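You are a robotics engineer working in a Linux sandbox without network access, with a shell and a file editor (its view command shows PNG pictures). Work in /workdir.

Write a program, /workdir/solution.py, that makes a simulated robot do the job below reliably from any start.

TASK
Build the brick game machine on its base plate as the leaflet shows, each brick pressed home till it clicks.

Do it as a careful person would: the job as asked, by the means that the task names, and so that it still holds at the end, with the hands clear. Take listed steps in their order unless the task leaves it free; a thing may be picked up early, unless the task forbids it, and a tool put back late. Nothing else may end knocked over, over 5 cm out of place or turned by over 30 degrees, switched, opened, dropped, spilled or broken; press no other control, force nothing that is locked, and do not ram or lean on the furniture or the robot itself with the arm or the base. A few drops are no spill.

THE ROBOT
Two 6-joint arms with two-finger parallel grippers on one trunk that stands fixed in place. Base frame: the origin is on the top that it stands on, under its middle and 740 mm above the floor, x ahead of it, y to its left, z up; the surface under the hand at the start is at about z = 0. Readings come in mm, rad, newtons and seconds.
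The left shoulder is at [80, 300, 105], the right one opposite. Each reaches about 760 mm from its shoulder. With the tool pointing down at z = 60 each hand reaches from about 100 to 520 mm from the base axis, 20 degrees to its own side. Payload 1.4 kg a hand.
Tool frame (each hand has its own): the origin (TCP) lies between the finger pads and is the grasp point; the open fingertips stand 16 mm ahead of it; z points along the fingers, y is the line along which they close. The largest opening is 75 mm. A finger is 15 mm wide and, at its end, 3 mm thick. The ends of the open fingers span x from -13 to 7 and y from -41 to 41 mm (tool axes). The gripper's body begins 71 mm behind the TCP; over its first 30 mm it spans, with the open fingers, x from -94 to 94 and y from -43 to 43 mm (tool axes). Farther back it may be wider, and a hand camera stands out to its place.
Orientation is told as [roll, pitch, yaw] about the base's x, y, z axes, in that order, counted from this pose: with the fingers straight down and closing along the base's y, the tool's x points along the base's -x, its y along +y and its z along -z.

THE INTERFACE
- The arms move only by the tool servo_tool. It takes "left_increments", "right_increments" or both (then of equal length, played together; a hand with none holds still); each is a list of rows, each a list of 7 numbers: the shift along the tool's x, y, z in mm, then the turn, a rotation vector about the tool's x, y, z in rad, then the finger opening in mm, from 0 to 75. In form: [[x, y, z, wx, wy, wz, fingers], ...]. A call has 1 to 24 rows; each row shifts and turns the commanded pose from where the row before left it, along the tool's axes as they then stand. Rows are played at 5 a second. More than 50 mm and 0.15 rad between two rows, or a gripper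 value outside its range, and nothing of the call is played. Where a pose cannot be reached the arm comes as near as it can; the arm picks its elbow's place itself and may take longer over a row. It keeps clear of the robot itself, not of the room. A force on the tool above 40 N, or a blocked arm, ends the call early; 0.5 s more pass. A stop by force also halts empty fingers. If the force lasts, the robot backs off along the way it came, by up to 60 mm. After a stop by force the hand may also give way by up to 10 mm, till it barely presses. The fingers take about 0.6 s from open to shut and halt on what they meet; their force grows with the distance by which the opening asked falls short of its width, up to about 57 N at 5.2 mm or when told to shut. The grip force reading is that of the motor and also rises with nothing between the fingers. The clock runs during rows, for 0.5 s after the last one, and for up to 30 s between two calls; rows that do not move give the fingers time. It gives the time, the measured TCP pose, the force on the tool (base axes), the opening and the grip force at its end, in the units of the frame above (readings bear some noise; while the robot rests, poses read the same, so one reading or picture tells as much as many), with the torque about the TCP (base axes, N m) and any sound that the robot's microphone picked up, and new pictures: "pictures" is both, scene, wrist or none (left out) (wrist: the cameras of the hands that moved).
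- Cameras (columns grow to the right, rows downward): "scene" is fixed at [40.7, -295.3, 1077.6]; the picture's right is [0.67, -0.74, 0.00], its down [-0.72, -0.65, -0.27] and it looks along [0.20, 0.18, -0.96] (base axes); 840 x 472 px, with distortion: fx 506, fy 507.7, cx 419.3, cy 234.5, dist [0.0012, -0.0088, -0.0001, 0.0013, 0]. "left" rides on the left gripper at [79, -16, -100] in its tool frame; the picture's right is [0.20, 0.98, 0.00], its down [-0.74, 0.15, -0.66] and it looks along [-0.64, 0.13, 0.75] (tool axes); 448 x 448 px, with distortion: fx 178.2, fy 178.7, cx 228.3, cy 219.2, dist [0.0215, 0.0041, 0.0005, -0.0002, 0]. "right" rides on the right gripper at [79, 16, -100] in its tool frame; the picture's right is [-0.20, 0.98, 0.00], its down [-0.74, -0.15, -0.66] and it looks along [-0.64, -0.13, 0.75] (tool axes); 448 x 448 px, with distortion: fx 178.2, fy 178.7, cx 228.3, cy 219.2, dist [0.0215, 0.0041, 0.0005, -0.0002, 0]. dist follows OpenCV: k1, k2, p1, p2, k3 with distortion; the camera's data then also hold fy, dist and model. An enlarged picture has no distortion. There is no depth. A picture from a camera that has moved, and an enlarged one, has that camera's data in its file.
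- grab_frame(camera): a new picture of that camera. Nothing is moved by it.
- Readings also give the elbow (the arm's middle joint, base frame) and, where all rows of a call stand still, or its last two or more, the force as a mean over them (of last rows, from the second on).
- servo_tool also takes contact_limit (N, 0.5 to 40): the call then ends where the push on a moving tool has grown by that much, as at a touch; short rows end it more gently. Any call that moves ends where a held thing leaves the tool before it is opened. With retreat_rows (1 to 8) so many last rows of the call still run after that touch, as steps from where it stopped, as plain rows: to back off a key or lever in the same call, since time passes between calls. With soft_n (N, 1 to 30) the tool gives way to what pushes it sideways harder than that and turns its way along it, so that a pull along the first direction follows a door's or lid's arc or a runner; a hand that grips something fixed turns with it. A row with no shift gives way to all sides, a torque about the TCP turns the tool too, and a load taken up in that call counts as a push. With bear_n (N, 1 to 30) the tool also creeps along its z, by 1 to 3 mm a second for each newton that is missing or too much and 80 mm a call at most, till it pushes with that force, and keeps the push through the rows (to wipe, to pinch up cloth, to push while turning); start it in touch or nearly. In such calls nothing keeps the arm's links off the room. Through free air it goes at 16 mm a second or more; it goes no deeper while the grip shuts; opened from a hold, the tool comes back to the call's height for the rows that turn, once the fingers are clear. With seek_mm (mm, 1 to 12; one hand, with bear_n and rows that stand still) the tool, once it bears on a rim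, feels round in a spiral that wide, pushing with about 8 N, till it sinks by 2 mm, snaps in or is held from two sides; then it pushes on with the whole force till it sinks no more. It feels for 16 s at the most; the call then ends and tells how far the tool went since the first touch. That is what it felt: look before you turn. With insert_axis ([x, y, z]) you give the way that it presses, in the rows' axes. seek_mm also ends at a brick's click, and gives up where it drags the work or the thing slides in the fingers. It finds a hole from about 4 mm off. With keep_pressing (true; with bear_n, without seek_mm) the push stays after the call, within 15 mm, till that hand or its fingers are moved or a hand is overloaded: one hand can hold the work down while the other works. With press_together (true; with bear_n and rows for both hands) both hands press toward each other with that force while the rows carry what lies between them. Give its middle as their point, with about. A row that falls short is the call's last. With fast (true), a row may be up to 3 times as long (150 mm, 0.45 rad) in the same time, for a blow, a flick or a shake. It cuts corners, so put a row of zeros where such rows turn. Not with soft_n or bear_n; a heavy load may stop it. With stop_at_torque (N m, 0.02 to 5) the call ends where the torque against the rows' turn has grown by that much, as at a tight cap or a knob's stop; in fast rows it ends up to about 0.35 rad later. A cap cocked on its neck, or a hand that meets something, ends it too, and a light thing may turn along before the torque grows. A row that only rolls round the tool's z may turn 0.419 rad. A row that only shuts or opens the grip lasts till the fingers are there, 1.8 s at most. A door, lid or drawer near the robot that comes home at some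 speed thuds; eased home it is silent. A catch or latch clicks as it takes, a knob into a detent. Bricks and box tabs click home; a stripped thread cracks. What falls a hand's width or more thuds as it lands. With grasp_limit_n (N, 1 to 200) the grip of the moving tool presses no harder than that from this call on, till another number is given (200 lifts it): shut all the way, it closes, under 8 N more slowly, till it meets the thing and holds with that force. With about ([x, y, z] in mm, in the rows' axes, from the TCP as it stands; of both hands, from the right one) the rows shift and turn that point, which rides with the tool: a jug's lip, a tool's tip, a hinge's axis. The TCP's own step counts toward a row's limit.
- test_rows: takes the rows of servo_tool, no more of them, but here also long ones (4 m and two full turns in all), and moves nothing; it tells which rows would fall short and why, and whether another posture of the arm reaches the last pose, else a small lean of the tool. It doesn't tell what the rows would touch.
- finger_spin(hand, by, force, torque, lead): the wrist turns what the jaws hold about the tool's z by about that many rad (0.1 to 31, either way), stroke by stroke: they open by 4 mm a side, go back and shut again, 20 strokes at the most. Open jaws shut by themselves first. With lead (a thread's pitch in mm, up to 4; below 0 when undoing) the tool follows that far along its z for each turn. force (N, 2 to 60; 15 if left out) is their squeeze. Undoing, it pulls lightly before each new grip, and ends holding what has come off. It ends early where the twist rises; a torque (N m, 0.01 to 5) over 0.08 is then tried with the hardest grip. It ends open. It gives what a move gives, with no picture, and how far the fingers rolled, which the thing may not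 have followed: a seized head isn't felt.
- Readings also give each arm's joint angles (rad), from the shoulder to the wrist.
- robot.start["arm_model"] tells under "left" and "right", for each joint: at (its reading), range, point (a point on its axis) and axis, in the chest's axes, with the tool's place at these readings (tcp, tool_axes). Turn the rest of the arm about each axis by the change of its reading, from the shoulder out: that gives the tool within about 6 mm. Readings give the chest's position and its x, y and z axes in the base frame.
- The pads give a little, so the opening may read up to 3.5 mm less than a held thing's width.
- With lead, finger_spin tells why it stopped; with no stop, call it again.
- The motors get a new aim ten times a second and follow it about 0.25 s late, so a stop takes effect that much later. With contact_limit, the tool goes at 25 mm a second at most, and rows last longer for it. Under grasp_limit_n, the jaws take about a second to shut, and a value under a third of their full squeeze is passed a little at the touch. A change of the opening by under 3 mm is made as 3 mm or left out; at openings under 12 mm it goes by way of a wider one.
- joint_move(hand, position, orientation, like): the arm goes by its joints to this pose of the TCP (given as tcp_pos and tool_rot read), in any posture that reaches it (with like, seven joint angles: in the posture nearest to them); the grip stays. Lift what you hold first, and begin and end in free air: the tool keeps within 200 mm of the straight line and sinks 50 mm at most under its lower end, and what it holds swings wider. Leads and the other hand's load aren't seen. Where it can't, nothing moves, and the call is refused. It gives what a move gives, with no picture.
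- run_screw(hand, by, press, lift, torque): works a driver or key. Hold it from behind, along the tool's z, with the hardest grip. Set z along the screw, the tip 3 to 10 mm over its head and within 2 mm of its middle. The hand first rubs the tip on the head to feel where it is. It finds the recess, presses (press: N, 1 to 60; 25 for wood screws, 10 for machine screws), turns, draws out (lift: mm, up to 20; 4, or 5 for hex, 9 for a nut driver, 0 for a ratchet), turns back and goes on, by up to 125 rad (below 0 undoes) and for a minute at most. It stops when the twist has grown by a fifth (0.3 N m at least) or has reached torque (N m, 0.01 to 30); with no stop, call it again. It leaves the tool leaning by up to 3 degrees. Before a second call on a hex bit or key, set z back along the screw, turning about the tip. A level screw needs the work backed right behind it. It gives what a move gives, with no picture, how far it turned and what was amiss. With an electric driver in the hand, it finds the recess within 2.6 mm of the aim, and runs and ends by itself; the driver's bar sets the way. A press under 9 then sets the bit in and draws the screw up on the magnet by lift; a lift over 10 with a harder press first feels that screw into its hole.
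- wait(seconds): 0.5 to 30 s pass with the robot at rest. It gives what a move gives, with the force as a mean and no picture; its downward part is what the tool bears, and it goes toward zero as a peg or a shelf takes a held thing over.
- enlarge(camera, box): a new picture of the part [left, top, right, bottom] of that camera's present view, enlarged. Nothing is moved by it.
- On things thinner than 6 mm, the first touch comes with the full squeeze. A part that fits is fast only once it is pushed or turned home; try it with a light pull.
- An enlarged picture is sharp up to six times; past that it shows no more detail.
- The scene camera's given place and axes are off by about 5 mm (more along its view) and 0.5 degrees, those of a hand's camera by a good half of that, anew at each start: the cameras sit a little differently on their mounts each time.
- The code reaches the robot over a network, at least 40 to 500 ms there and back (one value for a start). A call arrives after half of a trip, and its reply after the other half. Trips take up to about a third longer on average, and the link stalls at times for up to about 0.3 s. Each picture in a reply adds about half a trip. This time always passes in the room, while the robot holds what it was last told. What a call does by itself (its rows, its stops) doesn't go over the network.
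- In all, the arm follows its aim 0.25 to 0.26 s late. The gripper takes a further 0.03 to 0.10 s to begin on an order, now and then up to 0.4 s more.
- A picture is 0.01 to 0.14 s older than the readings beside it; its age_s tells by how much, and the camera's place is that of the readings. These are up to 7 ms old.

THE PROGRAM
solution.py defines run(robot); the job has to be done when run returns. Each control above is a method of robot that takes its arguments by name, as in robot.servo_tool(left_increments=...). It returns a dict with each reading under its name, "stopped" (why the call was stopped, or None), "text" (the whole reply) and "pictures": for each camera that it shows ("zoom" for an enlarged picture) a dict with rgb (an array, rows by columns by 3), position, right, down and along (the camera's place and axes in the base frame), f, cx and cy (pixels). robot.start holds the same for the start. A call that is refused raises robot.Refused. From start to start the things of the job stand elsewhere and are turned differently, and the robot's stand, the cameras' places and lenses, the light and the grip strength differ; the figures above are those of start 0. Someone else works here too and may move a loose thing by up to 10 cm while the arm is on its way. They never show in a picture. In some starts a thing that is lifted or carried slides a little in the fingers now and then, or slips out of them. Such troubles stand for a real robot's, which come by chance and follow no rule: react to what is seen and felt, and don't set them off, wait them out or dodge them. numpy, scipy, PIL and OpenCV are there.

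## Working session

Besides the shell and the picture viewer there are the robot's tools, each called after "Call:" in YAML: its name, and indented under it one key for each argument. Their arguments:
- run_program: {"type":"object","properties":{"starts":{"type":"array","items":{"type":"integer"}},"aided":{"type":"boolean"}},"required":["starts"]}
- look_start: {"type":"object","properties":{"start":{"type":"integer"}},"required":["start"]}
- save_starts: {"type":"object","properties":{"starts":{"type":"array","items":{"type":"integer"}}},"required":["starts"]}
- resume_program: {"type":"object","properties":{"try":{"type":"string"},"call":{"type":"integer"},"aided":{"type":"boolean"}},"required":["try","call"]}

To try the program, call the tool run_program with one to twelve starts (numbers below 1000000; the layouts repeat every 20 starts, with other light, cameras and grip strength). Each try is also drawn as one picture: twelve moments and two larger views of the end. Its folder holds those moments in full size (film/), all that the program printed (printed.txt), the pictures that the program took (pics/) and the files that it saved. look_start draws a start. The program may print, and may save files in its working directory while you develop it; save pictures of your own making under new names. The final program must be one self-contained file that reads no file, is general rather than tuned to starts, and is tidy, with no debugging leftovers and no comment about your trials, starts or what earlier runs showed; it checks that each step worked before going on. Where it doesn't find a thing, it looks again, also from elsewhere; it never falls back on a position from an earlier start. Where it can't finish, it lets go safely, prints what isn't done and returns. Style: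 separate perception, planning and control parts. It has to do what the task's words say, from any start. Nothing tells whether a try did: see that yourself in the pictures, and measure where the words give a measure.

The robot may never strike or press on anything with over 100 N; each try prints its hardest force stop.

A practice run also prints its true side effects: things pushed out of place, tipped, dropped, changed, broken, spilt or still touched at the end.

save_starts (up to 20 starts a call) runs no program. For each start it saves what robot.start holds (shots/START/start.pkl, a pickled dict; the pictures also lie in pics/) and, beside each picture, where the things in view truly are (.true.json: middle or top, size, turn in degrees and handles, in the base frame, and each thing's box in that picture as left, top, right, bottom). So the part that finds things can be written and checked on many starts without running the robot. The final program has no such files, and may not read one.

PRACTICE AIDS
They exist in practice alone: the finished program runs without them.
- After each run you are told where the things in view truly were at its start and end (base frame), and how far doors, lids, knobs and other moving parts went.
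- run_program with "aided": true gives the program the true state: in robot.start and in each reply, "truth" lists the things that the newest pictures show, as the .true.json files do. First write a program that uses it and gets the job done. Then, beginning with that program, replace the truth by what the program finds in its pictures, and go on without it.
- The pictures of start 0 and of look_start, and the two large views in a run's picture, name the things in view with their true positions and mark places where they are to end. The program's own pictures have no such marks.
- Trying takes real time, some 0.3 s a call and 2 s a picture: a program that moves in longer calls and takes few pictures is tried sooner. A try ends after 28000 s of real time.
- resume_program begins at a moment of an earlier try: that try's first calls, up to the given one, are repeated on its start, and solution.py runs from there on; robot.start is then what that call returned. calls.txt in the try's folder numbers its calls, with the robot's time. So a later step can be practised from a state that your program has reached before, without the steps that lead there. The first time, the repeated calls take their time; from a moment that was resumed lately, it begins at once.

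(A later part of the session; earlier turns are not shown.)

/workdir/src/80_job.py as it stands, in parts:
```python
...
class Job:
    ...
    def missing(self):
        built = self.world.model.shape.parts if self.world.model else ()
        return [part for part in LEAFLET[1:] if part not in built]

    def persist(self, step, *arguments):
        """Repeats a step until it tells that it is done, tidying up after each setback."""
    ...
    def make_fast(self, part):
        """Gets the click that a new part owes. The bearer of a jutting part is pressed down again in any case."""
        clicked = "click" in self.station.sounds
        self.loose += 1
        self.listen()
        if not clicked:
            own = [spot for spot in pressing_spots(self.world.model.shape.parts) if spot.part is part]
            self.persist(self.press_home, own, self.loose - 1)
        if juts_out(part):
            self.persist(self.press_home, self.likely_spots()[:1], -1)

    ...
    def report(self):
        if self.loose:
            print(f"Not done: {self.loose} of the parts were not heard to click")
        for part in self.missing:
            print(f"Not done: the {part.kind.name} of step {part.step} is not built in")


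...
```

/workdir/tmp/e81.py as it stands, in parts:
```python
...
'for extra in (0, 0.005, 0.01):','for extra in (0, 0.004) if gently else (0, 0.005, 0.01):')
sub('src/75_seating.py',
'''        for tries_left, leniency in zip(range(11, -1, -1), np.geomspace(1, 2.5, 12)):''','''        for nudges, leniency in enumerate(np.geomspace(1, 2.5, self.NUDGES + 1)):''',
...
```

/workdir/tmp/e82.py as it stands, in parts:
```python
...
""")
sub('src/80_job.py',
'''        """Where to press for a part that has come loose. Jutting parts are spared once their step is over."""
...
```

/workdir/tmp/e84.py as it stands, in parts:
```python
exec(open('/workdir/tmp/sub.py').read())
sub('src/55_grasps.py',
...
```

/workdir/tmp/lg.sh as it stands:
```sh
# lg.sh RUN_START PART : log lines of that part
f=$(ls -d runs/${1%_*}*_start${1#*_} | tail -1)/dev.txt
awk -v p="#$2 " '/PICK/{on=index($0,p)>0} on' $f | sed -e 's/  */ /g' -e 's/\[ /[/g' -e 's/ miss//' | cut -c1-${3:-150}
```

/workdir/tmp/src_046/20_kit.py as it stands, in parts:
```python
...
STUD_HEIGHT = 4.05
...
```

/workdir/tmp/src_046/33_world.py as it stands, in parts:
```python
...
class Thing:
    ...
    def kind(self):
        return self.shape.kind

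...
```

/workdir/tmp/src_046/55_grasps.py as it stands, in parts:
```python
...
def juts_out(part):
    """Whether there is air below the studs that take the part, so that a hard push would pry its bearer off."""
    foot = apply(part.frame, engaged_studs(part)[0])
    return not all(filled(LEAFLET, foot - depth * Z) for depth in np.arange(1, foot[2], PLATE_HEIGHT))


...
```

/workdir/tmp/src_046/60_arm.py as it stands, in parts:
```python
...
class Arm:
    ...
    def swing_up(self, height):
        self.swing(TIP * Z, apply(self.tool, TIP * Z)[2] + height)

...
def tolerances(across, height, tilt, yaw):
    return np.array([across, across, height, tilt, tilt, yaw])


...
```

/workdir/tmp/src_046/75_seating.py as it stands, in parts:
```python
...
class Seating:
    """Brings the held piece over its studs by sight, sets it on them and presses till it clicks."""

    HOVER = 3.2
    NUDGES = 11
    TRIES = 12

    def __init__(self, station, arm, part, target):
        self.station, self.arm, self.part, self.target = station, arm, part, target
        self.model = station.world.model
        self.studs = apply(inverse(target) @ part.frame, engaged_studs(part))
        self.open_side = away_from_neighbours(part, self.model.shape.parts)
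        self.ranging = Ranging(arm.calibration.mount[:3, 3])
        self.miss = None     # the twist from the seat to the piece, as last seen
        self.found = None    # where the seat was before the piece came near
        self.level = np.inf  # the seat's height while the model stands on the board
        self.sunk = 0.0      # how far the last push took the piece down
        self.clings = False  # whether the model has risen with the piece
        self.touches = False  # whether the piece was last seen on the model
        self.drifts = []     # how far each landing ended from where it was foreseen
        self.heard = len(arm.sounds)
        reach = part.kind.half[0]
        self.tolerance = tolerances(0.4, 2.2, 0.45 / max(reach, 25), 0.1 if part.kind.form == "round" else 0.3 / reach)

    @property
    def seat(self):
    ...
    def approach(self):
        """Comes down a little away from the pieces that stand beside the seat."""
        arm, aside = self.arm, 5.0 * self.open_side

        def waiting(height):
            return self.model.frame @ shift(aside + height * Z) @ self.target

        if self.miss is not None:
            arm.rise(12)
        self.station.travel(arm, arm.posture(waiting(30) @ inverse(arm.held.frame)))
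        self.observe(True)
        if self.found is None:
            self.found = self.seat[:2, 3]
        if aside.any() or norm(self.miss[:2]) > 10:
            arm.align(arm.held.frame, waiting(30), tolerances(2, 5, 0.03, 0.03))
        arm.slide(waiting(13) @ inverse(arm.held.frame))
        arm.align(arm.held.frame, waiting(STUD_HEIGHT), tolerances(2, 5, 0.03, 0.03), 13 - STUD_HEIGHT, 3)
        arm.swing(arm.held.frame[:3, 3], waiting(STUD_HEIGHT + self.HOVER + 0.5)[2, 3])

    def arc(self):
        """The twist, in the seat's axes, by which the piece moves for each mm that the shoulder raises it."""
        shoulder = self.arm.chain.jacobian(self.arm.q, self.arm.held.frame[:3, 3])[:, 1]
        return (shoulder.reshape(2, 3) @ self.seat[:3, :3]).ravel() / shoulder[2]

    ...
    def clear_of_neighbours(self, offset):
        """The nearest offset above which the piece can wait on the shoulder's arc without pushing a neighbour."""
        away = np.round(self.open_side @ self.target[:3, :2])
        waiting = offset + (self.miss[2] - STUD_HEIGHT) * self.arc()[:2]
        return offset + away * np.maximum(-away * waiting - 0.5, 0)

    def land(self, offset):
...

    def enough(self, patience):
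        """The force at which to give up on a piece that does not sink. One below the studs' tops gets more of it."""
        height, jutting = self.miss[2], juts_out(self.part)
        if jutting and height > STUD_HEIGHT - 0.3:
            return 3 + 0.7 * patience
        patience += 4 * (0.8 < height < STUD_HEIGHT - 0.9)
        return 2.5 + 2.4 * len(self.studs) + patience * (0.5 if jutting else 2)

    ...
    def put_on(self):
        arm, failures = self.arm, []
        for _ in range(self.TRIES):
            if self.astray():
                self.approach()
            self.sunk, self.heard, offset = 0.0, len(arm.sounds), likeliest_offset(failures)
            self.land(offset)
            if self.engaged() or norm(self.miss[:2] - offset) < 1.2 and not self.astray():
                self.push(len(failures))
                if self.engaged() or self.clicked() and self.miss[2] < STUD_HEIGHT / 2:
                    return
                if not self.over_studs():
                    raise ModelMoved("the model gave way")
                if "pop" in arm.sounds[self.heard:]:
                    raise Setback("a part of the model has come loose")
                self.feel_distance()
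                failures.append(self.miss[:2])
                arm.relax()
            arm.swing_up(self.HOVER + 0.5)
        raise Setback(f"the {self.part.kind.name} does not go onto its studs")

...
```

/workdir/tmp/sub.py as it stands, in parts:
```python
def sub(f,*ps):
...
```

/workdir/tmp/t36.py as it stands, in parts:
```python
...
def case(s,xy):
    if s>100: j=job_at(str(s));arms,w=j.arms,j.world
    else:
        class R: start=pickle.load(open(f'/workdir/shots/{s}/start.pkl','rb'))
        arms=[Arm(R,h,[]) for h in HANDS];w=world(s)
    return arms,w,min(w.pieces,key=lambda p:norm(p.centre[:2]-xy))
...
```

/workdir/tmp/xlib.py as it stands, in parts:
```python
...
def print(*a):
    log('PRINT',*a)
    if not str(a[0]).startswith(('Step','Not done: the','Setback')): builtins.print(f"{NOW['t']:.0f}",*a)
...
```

```bash
cd /workdir && sh tmp/lg.sh 046_600 4 130 | grep -B1 'offset\|PICK\|HEARD\|PRINT' | grep -v '^--\|offset' | cut -d']' -f2- | sed 's/F \[[^]]*\]//' | head -40; grep -n "def likeliest_offset" -A22 src/*.py | cut -d- -f3-; grep -n "class Ranging" -A30 src/*.py | cut -d- -f3-
```

```text
 PICK #4 black 2x2 brick [330. -116. 21.] y75 t0 s0.94 right own 190 cost 1.6 facing 3 pitch -0.15 studs False skew 
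 push 15.0 [0.31 1.21 4.17 0.19 0.31 0.09] 0.67 0.73  W [290.4 -233.4 33.5] [-0.3 -0.4] d-0.6
 push 15.0 [0.02 0.64 4.04 -0.03 0.18 0.75] 0.66 0.73  W [290.2 -233. 33.6] [-0.3 -0.5] d-0.4
 push 18.0 [0.09 0.69 4.06 -0.11 0.29 0.55] 0.67 0.73  W [289.8 -232.7 32.5] [-0.3 -0.8] d-0.5
 push 21.0 [0.01 0.67 4.09 -0.28 0.29 0.57] 0.68 0.73  W [289.4 -232.9 31. ] [-0.4 -1.1] d-0.5
 push 21.0 [0.07 0.72 4.11 -0.19 0.28 0.55] 0.66 0.73  W [289.5 -233.4 31. ] [-0.3 -1.1] d-0.3
 push 24.0 [0.17 0.66 4.14 -0.09 0.25 0.57] 0.66 0.73  W [289.4 -233.5 30.4] [-0.3 -1.2] d-0.3
 push 27 [0.11 0.76 4.01 0.65 0.12 0.34] 0.64 0.73  W [288. -233.9 29.4] [-0.3 -1.5] d0.3
 land 0 [0.13 0.63 4.21 -0.02 0.21 0.72] 0.65 0.72  W [291.7 -234. 34.4] [-0.2 -0.3] d-0.2
 land 0 [-0.04 0.71 4.22 -0.05 0.14 0.92] 0.64 0.73  W [291.8 -233.9 34.4] [-0.2 -0.3] d-0.1
 land 0 [-0.01 0.67 4.24 -0.02 0.18 0.88] 0.64 0.72  W [291.8 -233.9 34.4] [-0.1 -0.3] d0.0
 land 0 [0.03 0.73 4.22 0.09 0.08 0.9 ] 0.65 0.73  W [291.6 -233.9 34.4] [-0.3 -0.3] d-0.2
 caugh 0 [0.35 -0.36 14.02 -1.89 -0.04 0.19] 0.65 0.77  W [293.7 -233.9 35. ] [-0.1 -0.2] d0.4
 PRINT Setback: the black 2x2 brick does not go onto its studs
 found ['black 2x2 brick [129. 81. 13.] y60 t0 s0.89']
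 PICK #4 black 2x2 brick [129. 81. 13.] y60 t0 s0.89 right own 31 cost 1.5 facing 0 pitch -0.15 studs False skew 0.
 push 15.0 [-0.96 0.08 4.04 -0.29 0.21 0.25] 0.64 0.73  W [293.6 -232.9 33.5] [-0.4 -0.3] d-0.4
 land 0 [-1.11 0.05 4.07 -0.27 0.59 0.18] 0.63 0.73  W [294.1 -233.2 34.3] [-0.3 -0.2] d-0.0
 push 15.0 [-1.08 0.06 4.07 -0.33 0.75 0.12] 0.62 0.73  W [293.5 -232.9 33.4] [-0.4 -0.4] d-0.1
 tip 4.0  [0.3 -16.9 45.8]
 HEARD click | ['press_with_fingertips', 'press']
 FINGERTIP black 2x2 brick [0. -16. 49.] True
 PRINT Step 3: the black 2x2 brick is on
src/37_track.py:89:def likeliest_offset(failures):
    """Where a piece should seem to be to meet its studs, given where it seemed to be when it did not."""
    def meets(gaps):
        return 1 / (1 + np.exp((norm(gaps) - STUD_CAPTURE) / 0.15))

    offsets = np.mgrid[-12:13, -12:13].reshape(2, -1).T * 0.15
    belief = (1 + (norm(offsets) / 0.7) ** 2) ** -3
    for failure in failures:
        belief *= 1 - 0.93 * meets(offsets - failure)
    return offsets[(meets(offsets[:, None] - offsets) @ belief).argmax()]
src/37_track.py:64:class Ranging:
    """A held piece's distance from the camera. One picture shows it poorly, so it is averaged, or felt."""

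    def __init__(self, eye):
        self.eye, self.sights, self.felt = eye, [], None

    @property
    def distance(self):
        return self.felt or np.mean(norm(self.sights))

    def steadied(self, held):
        """The newly seen pose, slid along the line of sight. A piece that has slipped is measured afresh."""
        sight = held.centre - self.eye
        if self.sights and norm(np.cross(unit(sight), self.sights[0])) > 1.5:
            self.sights, self.felt = [], None
        self.sights.append(sight)
        return shift(unit(sight) * self.distance - sight) @ held.frame

    def felt_higher(self, held, height, up):
        """The pose of a piece whose touch has shown it to be so much higher than it was seen."""
        sight = unit(held.centre - self.eye)
        self.felt = self.distance + height / (sight @ up)
        return shift(self.eye + sight * self.felt - held.centre) @ held.frame


def likeliest_offset(failures):
    """Where a piece should seem to be to meet its studs, given where it seemed to be when it did not."""
    def meets(gaps):
        return 1 / (1 + np.exp((norm(gaps) - STUD_CAPTURE) / 0.15))

    offsets = np.mgrid[-12:13, -12:13].reshape(2, -1).T * 0.15
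```

```bash
cd /workdir && sh tmp/lg.sh 046_600 4 135 | grep -v 'push [0-9]\.\|push 12' | sed -n '4,22p' | sed 's/^\[[0-9]* c[0-9]* //'; echo ...;  sh tmp/lg.sh 046_600 4 135 | tail -32 | grep -v ' tip ' | sed 's/^\[[0-9]* c[0-9]* //' | head -22
```

```text
v98] held 30.4 0.71 [0. 0.97 -1.13 0.09 0.11 -0.08]
v99] appro 0 [-0.15 7.5 24.29 1.32 -0.42 0.36] 0.71 0.77 F [4.9 3.3 2. ] W [291.3 -234.5 34.9] [-0.1 -0.2] d0.0
v100] land 0 [1. 3.76 8.05 -0.46 0.23 -0.15] 0.68 0.73 F [-1.4 -0.7 1.6] W [291.8 -234.6 34.8] [-0.2 -0.2] d-0.0
v101] land 0 [0.37 -0.53 7.84 -1.09 0.16 -0.32] 0.67 0.71 F [-0.1 -0.8 0.5] W [291.3 -233.3 34.9] [-0.1 -0.2] d-0.0
v102] land 0 [0.32 0.94 3.82 0.18 0.18 0.1 ] 0.67 0.74 F [-1.1 0.6 2.9] W [291.2 -233.5 34.8] [-0.2 -0.3] d-0.9
v106] push 15.0 [0.31 1.21 4.17 0.19 0.31 0.09] 0.67 0.73 F [-2.3 -0.5 17.6] W [290.4 -233.4 33.5] [-0.3 -0.4] d-0.6
v106] offset [0. -0.15] after [0.31 1.17]
v107] land 0 [0.46 -0.21 8.42 -1.35 0.12 -0.19] 0.70 0.72 F [4.1 1. 0.6] W [291.5 -233.6 35.1] [-0.2 -0.2] d0.5
v108] land 0 [0.21 -0.08 7.88 -1.25 0.18 0.12] 0.68 0.72 F [2.3 1. 1.3] W [291.3 -233.6 34.9] [-0.2 -0.2] d0.5
v109] land 0 [0.06 -0.52 7.89 -1.25 0.19 0.34] 0.69 0.72 F [-0.3 0.6 1. ] W [291.4 -233.8 34.9] [-0.1 -0.2] d0.6
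v110] land 0 [-0.12 0.67 4.07 0.06 0.53 0.59] 0.68 0.72 F [-3.6 -1.3 4.9] W [291.3 -233.8 34.6] [-0.2 -0.3] d-0.6
v114] push 15.0 [0.02 0.64 4.04 -0.03 0.18 0.75] 0.66 0.73 F [-2.4 -1.6 15.2] W [290.2 -233. 33.6] [-0.3 -0.5] d-0.4
v114] offset [0. -0.3] after [0.03 0.68]
v115] land 0 [0.08 -0.66 8.53 -1.5 0.23 0.42] 0.67 0.70 F [3.9 1.4 0.3] W [291.8 -234.1 35. ] [-0.1 -0.2] d0.4
v116] land 0 [0.2 -0.54 8.05 -1.43 0.11 0.29] 0.69 0.72 F [0.5 0.7 1.7] W [291.5 -233.8 34.8] [-0.2 -0.2] d0.5
v117] land 0 [0.05 0.71 4.08 -0.04 0.38 0.53] 0.68 0.72 F [-3.7 -0.9 5. ] W [291.6 -233.7 34.6] [-0.2 -0.2] d-0.6
v121] push 15.0 [0.09 0.71 4.07 -0.05 0.33 0.59] 0.66 0.72 F [-2.5 -0.6 16.4] W [290.3 -233.1 33.6] [-0.3 -0.5] d-0.5
v122] push 18.0 [0.09 0.69 4.06 -0.11 0.29 0.55] 0.67 0.73 F [-2.1 -1.3 20.7] W [289.8 -232.7 32.5] [-0.3 -0.8] d-0.5
v122] offset [0. -0.3] after [0.09 0.73]
...
v190] push 9.0 [-0.96 0.06 3.95 -0.24 0.16 0.17] 0.64 0.74 F [-3.2 -1. 10.7] W [294. -233. 33.9] [-0.3 -0.1] d-0.5
v191] push 12.0 [-0.98 0.06 3.99 -0.29 0.28 0.16] 0.63 0.74 F [-4.4 -0.9 12.5] W [293.7 -233. 33.7] [-0.3 -0.3] d-0.4
v192] push 15.0 [-0.96 0.08 4.04 -0.29 0.21 0.25] 0.64 0.73 F [-4.9 -1.1 16.3] W [293.6 -232.9 33.5] [-0.4 -0.3] d-0.4
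v192] offset [0.15 0. ] after [-1.03 0.09]
v193] land 0 [0.19 0.12 7.91 -0.29 -1.06 -0.16] 0.66 0.74 F [3.5 0.3 -0.5] W [294.3 -233.2 35. ] [-0.2 -0.1] d0.4
v194] land 0 [0.2 0.07 7.92 -0.25 -1.05 0.05] 0.68 0.72 F [-0.1 0.2 -0.7] W [294.1 -233.2 34.5] [-0.2 -0.1] d0.4
v195] land 0 [-1.11 0.05 4.07 -0.27 0.59 0.18] 0.63 0.73 F [-4.9 -1.8 4.8] W [294.1 -233.2 34.3] [-0.3 -0.2] d-0.0
v195] offset [0.15 0. ] after [-1.03 0.09]
v196] land 0 [0.21 0.07 7.98 -0.33 -1.05 -0.06] 0.67 0.72 F [2.4 0.8 -0.3] W [294.6 -233.2 34.8] [-0.2 -0. ] d0.3
v197] land 0 [0.19 0.06 7.97 -0.38 -0.95 -0.03] 0.68 0.73 F [-0.9 -0.4 -0.4] W [294.3 -232.9 34.4] [-0.1 -0.1] d0.3
v198] land 0 [-1.04 -0.05 4.08 -0.4 0.44 0.08] 0.64 0.73 F [-6.3 -1.4 4.8] W [294.2 -233.4 34.2] [-0.2 -0.2] d-0.5
v199] push 3.5 [-1.16 0.04 4.06 -0.36 0.84 0. ] 0.64 0.74 F [-3.8 -0.9 5. ] W [294.1 -233.2 34.2] [-0.2 -0.2] d0.1
v200] push 9.0 [-1.12 0.04 4.09 -0.37 0.8 0.09] 0.63 0.74 F [-5.3 -1. 9.9] W [293.9 -233.3 33.8] [-0.3 -0.2] d-0.0
v201] push 12.0 [-1.04 0.06 4.09 -0.34 0.57 0.18] 0.63 0.74 F [-3.4 -1. 12.1] W [293.9 -233.1 33.6] [-0.3 -0.2] d-0.2
v202] push 15.0 [-1.08 0.06 4.07 -0.33 0.75 0.12] 0.62 0.73 F [-5. -1.8 16.3] W [293.5 -232.9 33.4] [-0.4 -0.4] d-0.1
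v202] offset [0.15 0. ] after [-1.19 0.08]
v203] land 0 [0.13 0.18 7.88 -0.18 -0.93 0.04] 0.67 0.72 F [4.3 1.3 -1.1] W [294.4 -233.4 34.8] [-0.1 -0.1] d0.5
v204] land 0 [0.75 0.17 7.84 -0.33 -0.98 0. ] 0.67 0.73 F [0.5 0.1 -0.3] W [293.4 -233.4 34.4] [-0.1 -0.3] d0.5
v205] land 0 [0.08 -0.06 3.23 -0.49 0.62 0.12] 0.64 0.73 F [-3.9 -0.4 1.9] W [292.4 -233.7 34.5] [-0.2 -0.4] d-0.3
v206] push 3.5 [0.11 -0. 3.16 -0.26 0.5 0.29] 0.64 0.72 F [-2.3 -0.9 4.2] W [292.4 -233.4 34.2] [-0.2 -0.4] d-0.4
v207] push 9.0 [0.26 -0.02 0.54 -0.49 0.66 0.03] 0.65 0.75 F [-3.3 -0.7 7.2] W [292.1 -233.6 34. ] [-0.2 -0.4] d0.4
v208] push 12.0 [0.17 -0.04 0.34 -0.47 0.98 -0.1 ] 0.64 0.74 F [-3.8 -1.7 11.9] W [292. -232.9 33.6] [-0.2 -0.4] d0.7
```

```bash
cd /workdir && cat > tmp/e85.py <<'E'
exec(open('/workdir/tmp/sub.py').read())
sub('src/80_job.py',
'''        """Gets the click that a new part owes. The bearer of a jutting part is pressed down again in any case."""''',
'''        """Gets the click that a new part owes. The bearer of a jutting part is pressed down before and after it."""''',
'''        if juts_out(part):
            self.persist(self.press_home, self.likely''',
'''        if any(juts_out(each) for each in [part, *self.missing[:1]]):
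            self.persist(self.press_home, self.likely''',
'''print(f"Not done: {self.loose} of the parts were not heard to click")''',
'''print(f"Not confirmed: {self.loose} of the parts gave no click, even when pressed again")''')
sub('src/75_seating.py',
'''    HOVER = 3.2
''','',
'''        self.heard = len(arm.sounds)
        reach = part.kind.half[0]
        self.tolerance = tolerances(0.4, 2.2, 0.45 / max(reach, 25), 0.1 if part.kind.form == "round" else 0.3 / reach)

''',
'''        self.hover = 3.2     # how high over the studs the piece is lined up
        self.heard = len(arm.sounds)

    @property
    def tolerance(self):
        reach, is_round = self.part.kind.half[0], self.part.kind.form == "round"
        return tolerances(0.4, 0.7 * self.hover, 0.45 / max(reach, 25), 0.1 if is_round else 0.3 / reach)

''',
'''        self.ranging = Ranging''',
'''        self.away = np.round(self.open_side @ target[:3, :2])
        self.ranging = Ranging''',
'''        away = np.round(self.open_side @ self.target[:3, :2])
        waiting = offset + (self.miss[2] - STUD_HEIGHT) * self.arc()[:2]
        return offset + away * np.maximum(-away * waiting - 0.5, 0)
''',
'''        waiting = offset + (self.miss[2] - STUD_HEIGHT) * self.arc()[:2]
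        return offset + self.away * np.maximum(-self.away * waiting - self.PLAY, 0)
''',
'''    NUDGES = 11
''','''    PLAY = 0.5  # between neighbouring pieces
    NUDGES = 11
''',
'''    def enough(self, patience):''',
'''    def lift_off(self):
        """Raises the piece for another landing, only a little if the shoulder's arc leads into a neighbour."""
        self.hover = max(1.5, self.PLAY / max(self.PLAY / self.hover, *(-self.away * self.arc()[:2])))
        self.arm.swing_up(self.hover + 0.5)

    def enough(self, patience):''',
'''            arm.swing_up(self.HOVER + 0.5)
''','''            self.lift_off()
''',
'self.HOVER','self.hover')
E
python3 tmp/e85.py; diff -r src tmp/src_046 | grep '^<'; grep 'PICK #4' runs/046_start600/dev.txt | cut -c1-40
```

```text
<     PLAY = 0.5  # between neighbouring pieces
<         self.away = np.round(self.open_side @ target[:3, :2])
<         self.hover = 3.2     # how high over the studs the piece is lined up
< 
<     @property
<     def tolerance(self):
<         reach, is_round = self.part.kind.half[0], self.part.kind.form == "round"
<         return tolerances(0.4, 0.7 * self.hover, 0.45 / max(reach, 25), 0.1 if is_round else 0.3 / reach)
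<         arm.swing(arm.held.frame[:3, 3], waiting(STUD_HEIGHT + self.hover + 0.5)[2, 3])
<         return offset + self.away * np.maximum(-self.away * waiting - self.PLAY, 0)
<             error, effect = arm.misalignment(arm.held.frame, self.landing(aim), self.tolerance, self.hover)
<     def lift_off(self):
<         """Raises the piece for another landing, only a little if the shoulder's arc leads into a neighbour."""
<         self.hover = max(1.5, self.PLAY / max(self.PLAY / self.hover, *(-self.away * self.arc()[:2])))
<         self.arm.swing_up(self.hover + 0.5)
< 
<             self.lift_off()
<         """Gets the click that a new part owes. The bearer of a jutting part is pressed down before and after it."""
<         if any(juts_out(each) for each in [part, *self.missing[:1]]):
<             print(f"Not confirmed: {self.loose} of the parts gave no click, even when pressed again")
[472 c276 v95] PICK #4 black 2x2 brick [
[751 c498 v178] PICK #4 black 2x2 brick 
```

```bash
cd /workdir && ls && ls src tmp | head -150 && cat tmp/x.py && cat mk.sh && wc -l src/*.py
```

```text
dev.txt
mk.sh
pics
runs
shots
solution.py
src
start0
tmp
src:
00_head.py
10_geometry.py
15_arm_model.py
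20_kit.py
30_edges.py
33_world.py
35_find.py
36_calibrate.py
37_track.py
50_space.py
55_grasps.py
60_arm.py
65_station.py
70_handling.py
75_seating.py
80_job.py

tmp:
023_start16.pkl
023_start4.pkl
024_start20.pkl
024_start21.pkl
024_start23.pkl
024_start25.pkl
024_start26.pkl
024_start27.pkl
024_start30.pkl
024_start31.pkl
024_start33.pkl
024_start34.pkl
024_start37.pkl
024_start38.pkl
__pycache__
a.png
b.png
b.sh
bias.py
cal16.pkl
cal18.pkl
cand.pkl
det.pkl
dev.py
ds.py
e.py
e1.py
e2.py
e3.py
e80.py
e81.py
e82.py
e83.py
e84.py
e85.py
fitplate.py
kin.py
leaf.py
lg.sh
lp.sh
m0.jpg
m1.jpg
m2.jpg
m3.jpg
model.py
off.py
pul.py
q.pkl
rows.pkl
seated.pkl
seated.py
show.py
sm.py
src_027
src_031
src_034
src_037
src_040
src_041
src_046
sub.py
t.py
t1.py
t10.py
t11.py
t12.py
t13.py
t14.py
t15.py
t16.py
t17.py
t18.py
t19.py
t2.py
t20.out
t20.py
t21.py
t3.py
t30.py
t31.py
t32.py
t33.py
t34.py
t35.py
t36.py
t37.py
t38.py
t4.py
t40.py
t41.py
t42.py
t43.py
t44.py
t5.py
t50.py
t51.py
t52.py
t53.py
t54.py
t55.py
t56.py
t57.py
t58.py
t59.py
t6.py
t60.py
t7.py
t70.py
t71.py
t72.py
t73.py
t74.py
t75.py
t76.py
t77.py
t8.py
t9.py
t90.py
t91.py
t92.py
truth.py
v.py
x.py
x0.py
xlib.py
LIMIT=3600;RESUME=None;DEVLOOK=False
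cat src/[0-8]*.py tmp/xlib.py tmp/x.py > solution.py
    18 src/00_head.py
   102 src/10_geometry.py
   126 src/15_arm_model.py
    99 src/20_kit.py
   293 src/30_edges.py
   173 src/33_world.py
   185 src/35_find.py
    68 src/36_calibrate.py
    98 src/37_track.py
   257 src/50_space.py
   313 src/55_grasps.py
   244 src/60_arm.py
   206 src/65_station.py
   125 src/70_handling.py
   240 src/75_seating.py
   175 src/80_job.py
  2722 total
```

```bash
cd /workdir && diff -r tmp/src_046 src
```

```text
diff -r tmp/src_046/75_seating.py src/75_seating.py
10c10
<     HOVER = 3.2
---
>     PLAY = 0.5  # between neighbouring pieces
18a19
>         self.away = np.round(self.open_side @ target[:3, :2])
26a28
>         self.hover = 3.2     # how high over the studs the piece is lined up
28,29c30,34
<         reach = part.kind.half[0]
<         self.tolerance = tolerances(0.4, 2.2, 0.45 / max(reach, 25), 0.1 if part.kind.form == "round" else 0.3 / reach)
---
> 
>     @property
>     def tolerance(self):
>         reach, is_round = self.part.kind.half[0], self.part.kind.form == "round"
>         return tolerances(0.4, 0.7 * self.hover, 0.45 / max(reach, 25), 0.1 if is_round else 0.3 / reach)
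85c90
<         arm.swing(arm.held.frame[:3, 3], waiting(STUD_HEIGHT + self.HOVER + 0.5)[2, 3])
---
>         arm.swing(arm.held.frame[:3, 3], waiting(STUD_HEIGHT + self.hover + 0.5)[2, 3])
98d102
<         away = np.round(self.open_side @ self.target[:3, :2])
100c104
<         return offset + away * np.maximum(-away * waiting - 0.5, 0)
---
>         return offset + self.away * np.maximum(-self.away * waiting - self.PLAY, 0)
113c117
<             error, effect = arm.misalignment(arm.held.frame, self.landing(aim), self.tolerance, self.HOVER)
---
>             error, effect = arm.misalignment(arm.held.frame, self.landing(aim), self.tolerance, self.hover)
126a131,135
>     def lift_off(self):
>         """Raises the piece for another landing, only a little if the shoulder's arc leads into a neighbour."""
>         self.hover = max(1.5, self.PLAY / max(self.PLAY / self.hover, *(-self.away * self.arc()[:2])))
>         self.arm.swing_up(self.hover + 0.5)
> 
192c201
<             arm.swing_up(self.HOVER + 0.5)
---
>             self.lift_off()
diff -r tmp/src_046/80_job.py src/80_job.py
118c118
<         """Gets the click that a new part owes. The bearer of a jutting part is pressed down again in any case."""
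---
>         """Gets the click that a new part owes. The bearer of a jutting part is pressed down before and after it."""
125c125
<         if juts_out(part):
---
>         if any(juts_out(each) for each in [part, *self.missing[:1]]):
163c163
<             print(f"Not done: {self.loose} of the parts were not heard to click")
---
>             print(f"Not confirmed: {self.loose} of the parts gave no click, even when pressed again")
```

```bash
cd /workdir && cat src/75_seating.py src/80_job.py
```

```text
# =============================================================================
# Control: pressing a piece home
# =============================================================================

class Seating:
    """Brings the held piece over its studs by sight, sets it on them and presses till it clicks."""

    PLAY = 0.5  # between neighbouring pieces
    NUDGES = 11
    TRIES = 12

    def __init__(self, station, arm, part, target):
        self.station, self.arm, self.part, self.target = station, arm, part, target
        self.model = station.world.model
        self.studs = apply(inverse(target) @ part.frame, engaged_studs(part))
        self.open_side = away_from_neighbours(part, self.model.shape.parts)
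        self.away = np.round(self.open_side @ target[:3, :2])
        self.ranging = Ranging(arm.calibration.mount[:3, 3])
        self.miss = None     # the twist from the seat to the piece, as last seen
        self.found = None    # where the seat was before the piece came near
        self.level = np.inf  # the seat's height while the model stands on the board
        self.sunk = 0.0      # how far the last push took the piece down
        self.clings = False  # whether the model has risen with the piece
        self.touches = False  # whether the piece was last seen on the model
        self.drifts = []     # how far each landing ended from where it was foreseen
        self.hover = 3.2     # how high over the studs the piece is lined up
        self.heard = len(arm.sounds)

    @property
    def tolerance(self):
        reach, is_round = self.part.kind.half[0], self.part.kind.form == "round"
        return tolerances(0.4, 0.7 * self.hover, 0.45 / max(reach, 25), 0.1 if is_round else 0.3 / reach)

    @property
    def seat(self):
        return self.model.frame @ self.target

    def observe(self, widely=False):
        """Measures model and piece in one picture. Down on its studs, the piece may be hidden by its neighbours."""
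        arm, kind, reach = self.arm, self.part.kind, 100 if widely else 22
        near_seat = apply(self.target, box([*-kind.half - reach, -reach], [*kind.half + reach, 0]))
        near_seat = apply(self.model.frame, np.clip(near_seat, self.model.shape.extremes.min(0), self.model.shape.extremes.max(0)))
        picture = arm.look(np.r_[arm.load.extremes, near_seat], 14 if widely else 4).picture()
        seen = refit_model(picture, self.model, self.target[:3, 3], widely, [arm.load])
        if seen.score < GOOD_FIT and not widely:
            return self.observe(True)
        if seen.score < GOOD_FIT:
            raise ModelMoved("the model is not where it was")
        self.model.frame, self.model.score = seen.frame, seen.score
        self.miss = twist_between(self.seat, arm.load.frame)
        if measure_hold(arm, picture, [self.model]):
            arm.held.frame = self.ranging.steadied(arm.held)
            self.miss = twist_between(self.seat, arm.load.frame)
        elif self.miss[2] > STUD_HEIGHT + 1:
            raise Setback(f"the {kind.name} sits askew in the fingers")
        self.clings |= self.seat[2, 3] > self.level + 2.5 and self.miss[2] < STUD_HEIGHT

    def over_studs(self):
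        return norm(self.miss[:2]) < 3 and self.miss[2] > -2.5 and norm(self.miss[3:5]) < 0.15

    def astray(self):
        return self.miss is None or self.miss[2] > 15

    def clicked(self):
        return self.arm.sounds[self.heard:][-1:] == ["click"]

    def engaged(self):
        deep = self.miss[2] < 1.3 or self.sunk > 0.9 and self.miss[2] < STUD_HEIGHT - 1
        return self.over_studs() and (deep or self.clings)

    def approach(self):
        """Comes down a little away from the pieces that stand beside the seat."""
        arm, aside = self.arm, 5.0 * self.open_side

        def waiting(height):
            return self.model.frame @ shift(aside + height * Z) @ self.target

        if self.miss is not None:
            arm.rise(12)
        self.station.travel(arm, arm.posture(waiting(30) @ inverse(arm.held.frame)))
        self.observe(True)
        if self.found is None:
            self.found = self.seat[:2, 3]
        if aside.any() or norm(self.miss[:2]) > 10:
            arm.align(arm.held.frame, waiting(30), tolerances(2, 5, 0.03, 0.03))
        arm.slide(waiting(13) @ inverse(arm.held.frame))
        arm.align(arm.held.frame, waiting(STUD_HEIGHT), tolerances(2, 5, 0.03, 0.03), 13 - STUD_HEIGHT, 3)
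        arm.swing(arm.held.frame[:3, 3], waiting(STUD_HEIGHT + self.hover + 0.5)[2, 3])

    def arc(self):
        """The twist, in the seat's axes, by which the piece moves for each mm that the shoulder raises it."""
        shoulder = self.arm.chain.jacobian(self.arm.q, self.arm.held.frame[:3, 3])[:, 1]
        return (shoulder.reshape(2, 3) @ self.seat[:3, :3]).ravel() / shoulder[2]

    def landing(self, offset):
        """The pose on the studs' tops. It leans back, as the shoulder will tip the piece while it goes down."""
        return twisted(self.seat, np.r_[offset, STUD_HEIGHT, 0.6 * STUD_HEIGHT * self.arc()[3:]])

    def clear_of_neighbours(self, offset):
        """The nearest offset above which the piece can wait on the shoulder's arc without pushing a neighbour."""
        waiting = offset + (self.miss[2] - STUD_HEIGHT) * self.arc()[:2]
        return offset + self.away * np.maximum(-self.away * waiting - self.PLAY, 0)

    def land(self, offset):
        """Nudges the piece over its studs and lowers it onto them, unless it is caught high above them."""
        arm, offset = self.arm, offset - np.sum(self.drifts, 0) / (len(self.drifts) + 0.7)
        for nudges, leniency in enumerate(np.geomspace(1, 2.5, self.NUDGES + 1)):
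            self.observe()
            self.touches = self.miss[2] < STUD_HEIGHT
            if self.astray() and nudges > 1:
                return
            if norm(self.seat[:2, 3] - self.found) > 15:
                raise Setback(f"the {self.part.kind.name} pushes the model along")
            self.level, aim = min(self.level, self.seat[2, 3] + 0.5), self.clear_of_neighbours(offset)
            error, effect = arm.misalignment(arm.held.frame, self.landing(aim), self.tolerance, self.hover)
            as_before = self.drifts and not nudges
            if within_tolerance(error, leniency) and not as_before or self.engaged() or nudges == self.NUDGES:
                break
            arm.nudge(error, effect)
        foreseen, self.touches = aim - (error * self.tolerance)[:2] @ self.seat[:2, :2], True
        self.lower()
        self.observe()
        self.drifts.append(np.clip(self.miss[:2] - foreseen, -1.5, 1.5))

    def lower(self):
        touch = min(self.seat[2, 3], self.level + 1) + min(self.miss[2], STUD_HEIGHT)
        self.arm.swing(self.arm.held.frame[:3, 3], touch - 1.2, gently=juts_out(self.part))

    def lift_off(self):
        """Raises the piece for another landing, only a little if the shoulder's arc leads into a neighbour."""
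        self.hover = max(1.5, self.PLAY / max(self.PLAY / self.hover, *(-self.away * self.arc()[:2])))
        self.arm.swing_up(self.hover + 0.5)

    def enough(self, patience):
        """The force at which to give up on a piece that does not sink. One below the studs' tops gets more of it."""
        height, jutting = self.miss[2], juts_out(self.part)
        if jutting and height > STUD_HEIGHT - 0.3:
            return 3 + 0.7 * patience
        patience += 4 * (0.8 < height < STUD_HEIGHT - 0.9)
        return 2.5 + 2.4 * len(self.studs) + patience * (0.5 if jutting else 2)

    def push(self, patience):
        """Presses harder step by step, to one step past the click or until the piece sinks no more or not at all."""
        arm, heard, touch = self.arm, len(self.arm.sounds), None
        for force in rising_forces(self.part):
            before, clicked = self.miss[2], "click" in arm.sounds[heard:]
            arm.press(apply(arm.held.frame, self.studs.mean(0)), force)
            self.observe()
            touch = self.miss[2] if touch is None else touch
            self.sunk = touch - self.miss[2]
            stalled = before - self.miss[2] < 0.15 and (self.sunk < 0.4 or self.miss[2] < 0.8) and force >= self.enough(patience)
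            if clicked or stalled or "pop" in arm.sounds[heard:] or not self.over_studs() or norm(arm.force) > 33:
                return

    def feel_distance(self):
        """A piece that did not go on rests on the studs' tops, which tells how far from the camera it is."""
        arm, lowest = self.arm, apply(twisted(pose(), self.miss), self.studs)[:, 2].min()
        arm.held.frame = self.ranging.felt_higher(arm.held, 0.9 * np.clip(STUD_HEIGHT - lowest, -2, 2), arm.tool[2, :3])
        self.miss = twist_between(self.seat, arm.load.frame)

    def caught(self):
        """Whether the piece is on its studs in spite of a setback, so that lifting it would lift the model."""
        if self.clicked() or not self.touches:
            return self.touches
        self.arm.relax()
        self.arm.swing_up(6)
        self.observe(True)
        if self.engaged():
            self.lower()
        return self.engaged()

    def let_go(self):
        arm, space = self.arm, self.station.space(self.arm)
        openings = [min(arm.grasp.width + play, FULL_OPENING) for play in (16, 12, 9, 6)]
        arm.held, self.model.shape = None, self.model.shape.plus(self.part)
        arm.relax()
        arm.grip(next((opening for opening in openings if space.clearance(arm.q, opening) > 1), openings[-1]))
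        arm.swing_up(7)
        arm.rise(23)

    def put_on(self):
        arm, failures = self.arm, []
        for _ in range(self.TRIES):
            if self.astray():
                self.approach()
            self.sunk, self.heard, offset = 0.0, len(arm.sounds), likeliest_offset(failures)
            self.land(offset)
            if self.engaged() or norm(self.miss[:2] - offset) < 1.2 and not self.astray():
                self.push(len(failures))
                if self.engaged() or self.clicked() and self.miss[2] < STUD_HEIGHT / 2:
                    return
                if not self.over_studs():
                    raise ModelMoved("the model gave way")
                if "pop" in arm.sounds[self.heard:]:
                    raise Setback("a part of the model has come loose")
                self.feel_distance()
                failures.append(self.miss[:2])
                arm.relax()
            self.lift_off()
        raise Setback(f"the {self.part.kind.name} does not go onto its studs")

    def run(self):
        """Leaves the piece on its studs with the hand above it."""
        try:
            self.put_on()
        except Setback:
            if not (self.arm.has_load and self.caught()):
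                raise
        self.let_go()


def press_with_fingertips(station, spot):
    """Presses on a spot of the model with the shut fingers, harder step by step to one step past a sound."""
    model = station.world.model
    options = [(arm, station.space(arm).fingertip_pose(apply(model.frame, spot.top), heading(model.frame @ spot.part.frame)))
               for arm in station.working_arm_first()]
    arm, tool = next(((arm, tool) for arm, tool in options if tool is not None), (None, None))
    if arm is None:
        return
    tool, tip = inverse(model.frame) @ tool, shift(apply(inverse(tool) @ model.frame, spot.top))
    station.travel(arm, arm.posture(model.frame @ shift(20 * Z) @ tool), 30)
    seen = refit_model(arm.look(model.extremes).picture(), model, spot.top, True)
    if seen.score < GOOD_FIT:
        raise ModelMoved("the model is not where it was")
    model.frame = seen.frame
    arm.grip(0)
    arm.slide(model.frame @ shift(8 * Z) @ tool)
    arm.align(tip, model.frame @ tool @ tip, tolerances(1.0, 2.5, 0.06, 0.06), 4.0)
    heard = len(arm.sounds)
    arm.swing(tip[:3, 3], apply(model.frame, spot.top)[2] - 0.8)
    for force in spot.forces:
        sounded = arm.sounds[heard:]
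        arm.press(tip[:3, 3], force)
        if sounded or juts_out(spot.part) and "pop" in arm.sounds[heard:] or norm(arm.force) > 34:
            break
    arm.relax()
    arm.swing(tip[:3, 3], apply(model.frame, spot.top)[2] + 5)
    arm.rise(18)


# =============================================================================
# The job
# =============================================================================

class Job:
    """Works through the leaflet, part by part."""

    TRIES = 16

    def __init__(self, robot):
        self.station = Station(robot)
        self.arms, self.world = self.station.arms, self.station.world
        self.troubles = Setback, robot.Refused
        self.loose = 0         # parts that have yet to click
        self.silent = 0        # how many of them were pressed in vain
        self.newest = None     # the part that was put on last, until it is made fast
        self.unsettled = False  # whether something was heard to pop or fall

    @property
    def missing(self):
        built = self.world.model.shape.parts if self.world.model else ()
        return [part for part in LEAFLET[1:] if part not in built]

    def persist(self, step, *arguments):
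        """Repeats a step until it tells that it is done, tidying up after each setback."""
        for _ in range(self.TRIES):
            try:
                if step(*arguments):
                    return
            except self.troubles as trouble:
                print(f"Setback: {trouble}")
                self.recover(isinstance(trouble, ModelMoved))
        raise Setback("too many tries have failed")

    def recover(self, model_moved=False):
        """Gets the hands empty and into free air."""
        for _ in range(3):
            try:
                for arm in self.station.working_arm_first():
                    self.free_hand(arm)
                self.station.last_driven = None
                if model_moved:
                    self.station.find_model()
                    self.station.inspect_model()
                return
            except self.troubles as trouble:
                print(f"Setback: {trouble}")

    def free_hand(self, arm):
        if arm.held and arm.opening > 5:
            arm.relax()
            arm.rise(30)
            set_down(self.station, arm, spots_as_held(self.arms, self.world, arm))
            return
        lost, arm.held = arm.held, None
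        if self.station.space(arm).room_clearance(arm.q, arm.opening) < 12:
            arm.relax()
            arm.grip(min(arm.opening + 5, FULL_OPENING))
            arm.rise(30)
        if lost:
            self.station.look_around(np.r_[apply(arm.tool, lost.centre)[:2], BOARD_HEIGHT], lost.kind)

    def prepare(self):
        self.station.survey()
        self.world.model.frame = best_heading(self.arms, self.world)
        return True

    def advance(self, tried):
        """Moves a piece on its way to the next place of the model; tells whether it is there."""
        self.secure()
        part = self.missing[0]
        self.world.settle()
        moves = itertools.islice(Planner(self.arms, self.world, part, tried).moves(), 60)
        move = next(filter(self.station.can_take, moves), None)
        if move is None:
            self.station.search_table(part.kind)
            return False
        arm = move.arm
        tried.append(move)
        pick_up(self.station, move)
        if move.spot is not None:
            set_down(self.station, arm, [move.spot, *spots_as_held(self.arms, self.world, arm)])
            return False
        _, target = Planner(self.arms, self.world, part).seat(arm, move.grasp, arm.held)
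        if target is None:
            raise Setback(f"the {part.kind.name} cannot be seated as it is held")
        try:
            Seating(self.station, arm, part, target).run()
        except self.troubles:
            if part in self.missing:
                raise
            self.recover()
        self.newest = part
        return True

    def listen(self):
        """Counts in the sounds since the last time. A part that comes loose pops once for each that bears it."""
        sounds = self.station.sounds
        pops = [sound for sound, _ in itertools.groupby(sounds)].count("pop")
        self.loose = max(self.loose + pops - sounds.count("click"), int(sounds[-1:] == ["pop"]))
        self.unsettled |= any(sound != "click" for sound in sounds)
        sounds.clear()

    def press_home(self, spots, owed):
        """Presses on one spot after the other as long as more than so many clicks are owed."""
        while spots and self.loose > owed:
            press_with_fingertips(self.station, spots.pop(0))
            self.listen()
        return True

    def likely_spots(self):
        """Where to press for a part that has come loose. Jutting parts come last, as they lever on their bearer."""
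        return sorted(pressing_spots(self.world.model.shape.parts), key=lambda spot: juts_out(spot.part))

    def make_fast(self, part):
        """Gets the click that a new part owes. The bearer of a jutting part is pressed down before and after it."""
        clicked = "click" in self.station.sounds
        self.loose += 1
        self.listen()
        if not clicked:
            own = [spot for spot in pressing_spots(self.world.model.shape.parts) if spot.part is part]
            self.persist(self.press_home, own, self.loose - 1)
        if any(juts_out(each) for each in [part, *self.missing[:1]]):
            self.persist(self.press_home, self.likely_spots()[:1], -1)

    def secure(self):
        """Presses home what has come loose, and inspects the model if there is doubt about it."""
        for _ in range(3):
            self.listen()
            self.persist(self.press_home, self.likely_spots(), self.silent)
            if self.loose > self.silent or self.unsettled:
                self.persist(self.inspect)
            self.silent = self.loose
            if not self.station.sounds:
                return

    def inspect(self):
        count = len(self.missing)
        self.station.inspect_model()
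        self.loose, self.unsettled = max(0, self.loose + count - len(self.missing)), False
        return True

    def build(self):
        self.persist(self.prepare)
        for _ in range(2 * len(LEAFLET)):
            self.persist(self.advance, [])
            self.make_fast(self.newest)
            print(f"Step {self.newest.step}: the {self.newest.kind.name} is on")
            self.unsettled |= not self.missing
            self.secure()
            if not self.missing:
                return

    def finish(self):
        self.recover()
        for arm in self.arms:
            self.station.park(arm)

    def report(self):
        if self.loose:
            print(f"Not confirmed: {self.loose} of the parts gave no click, even when pressed again")
        for part in self.missing:
            print(f"Not done: the {part.kind.name} of step {part.step} is not built in")


def run(robot):
    job = Job(robot)
    for stage in (job.build, job.finish):
        try:
            stage()
        except Exception as trouble:
            print(f"Giving up: {trouble}")
    job.report()
```

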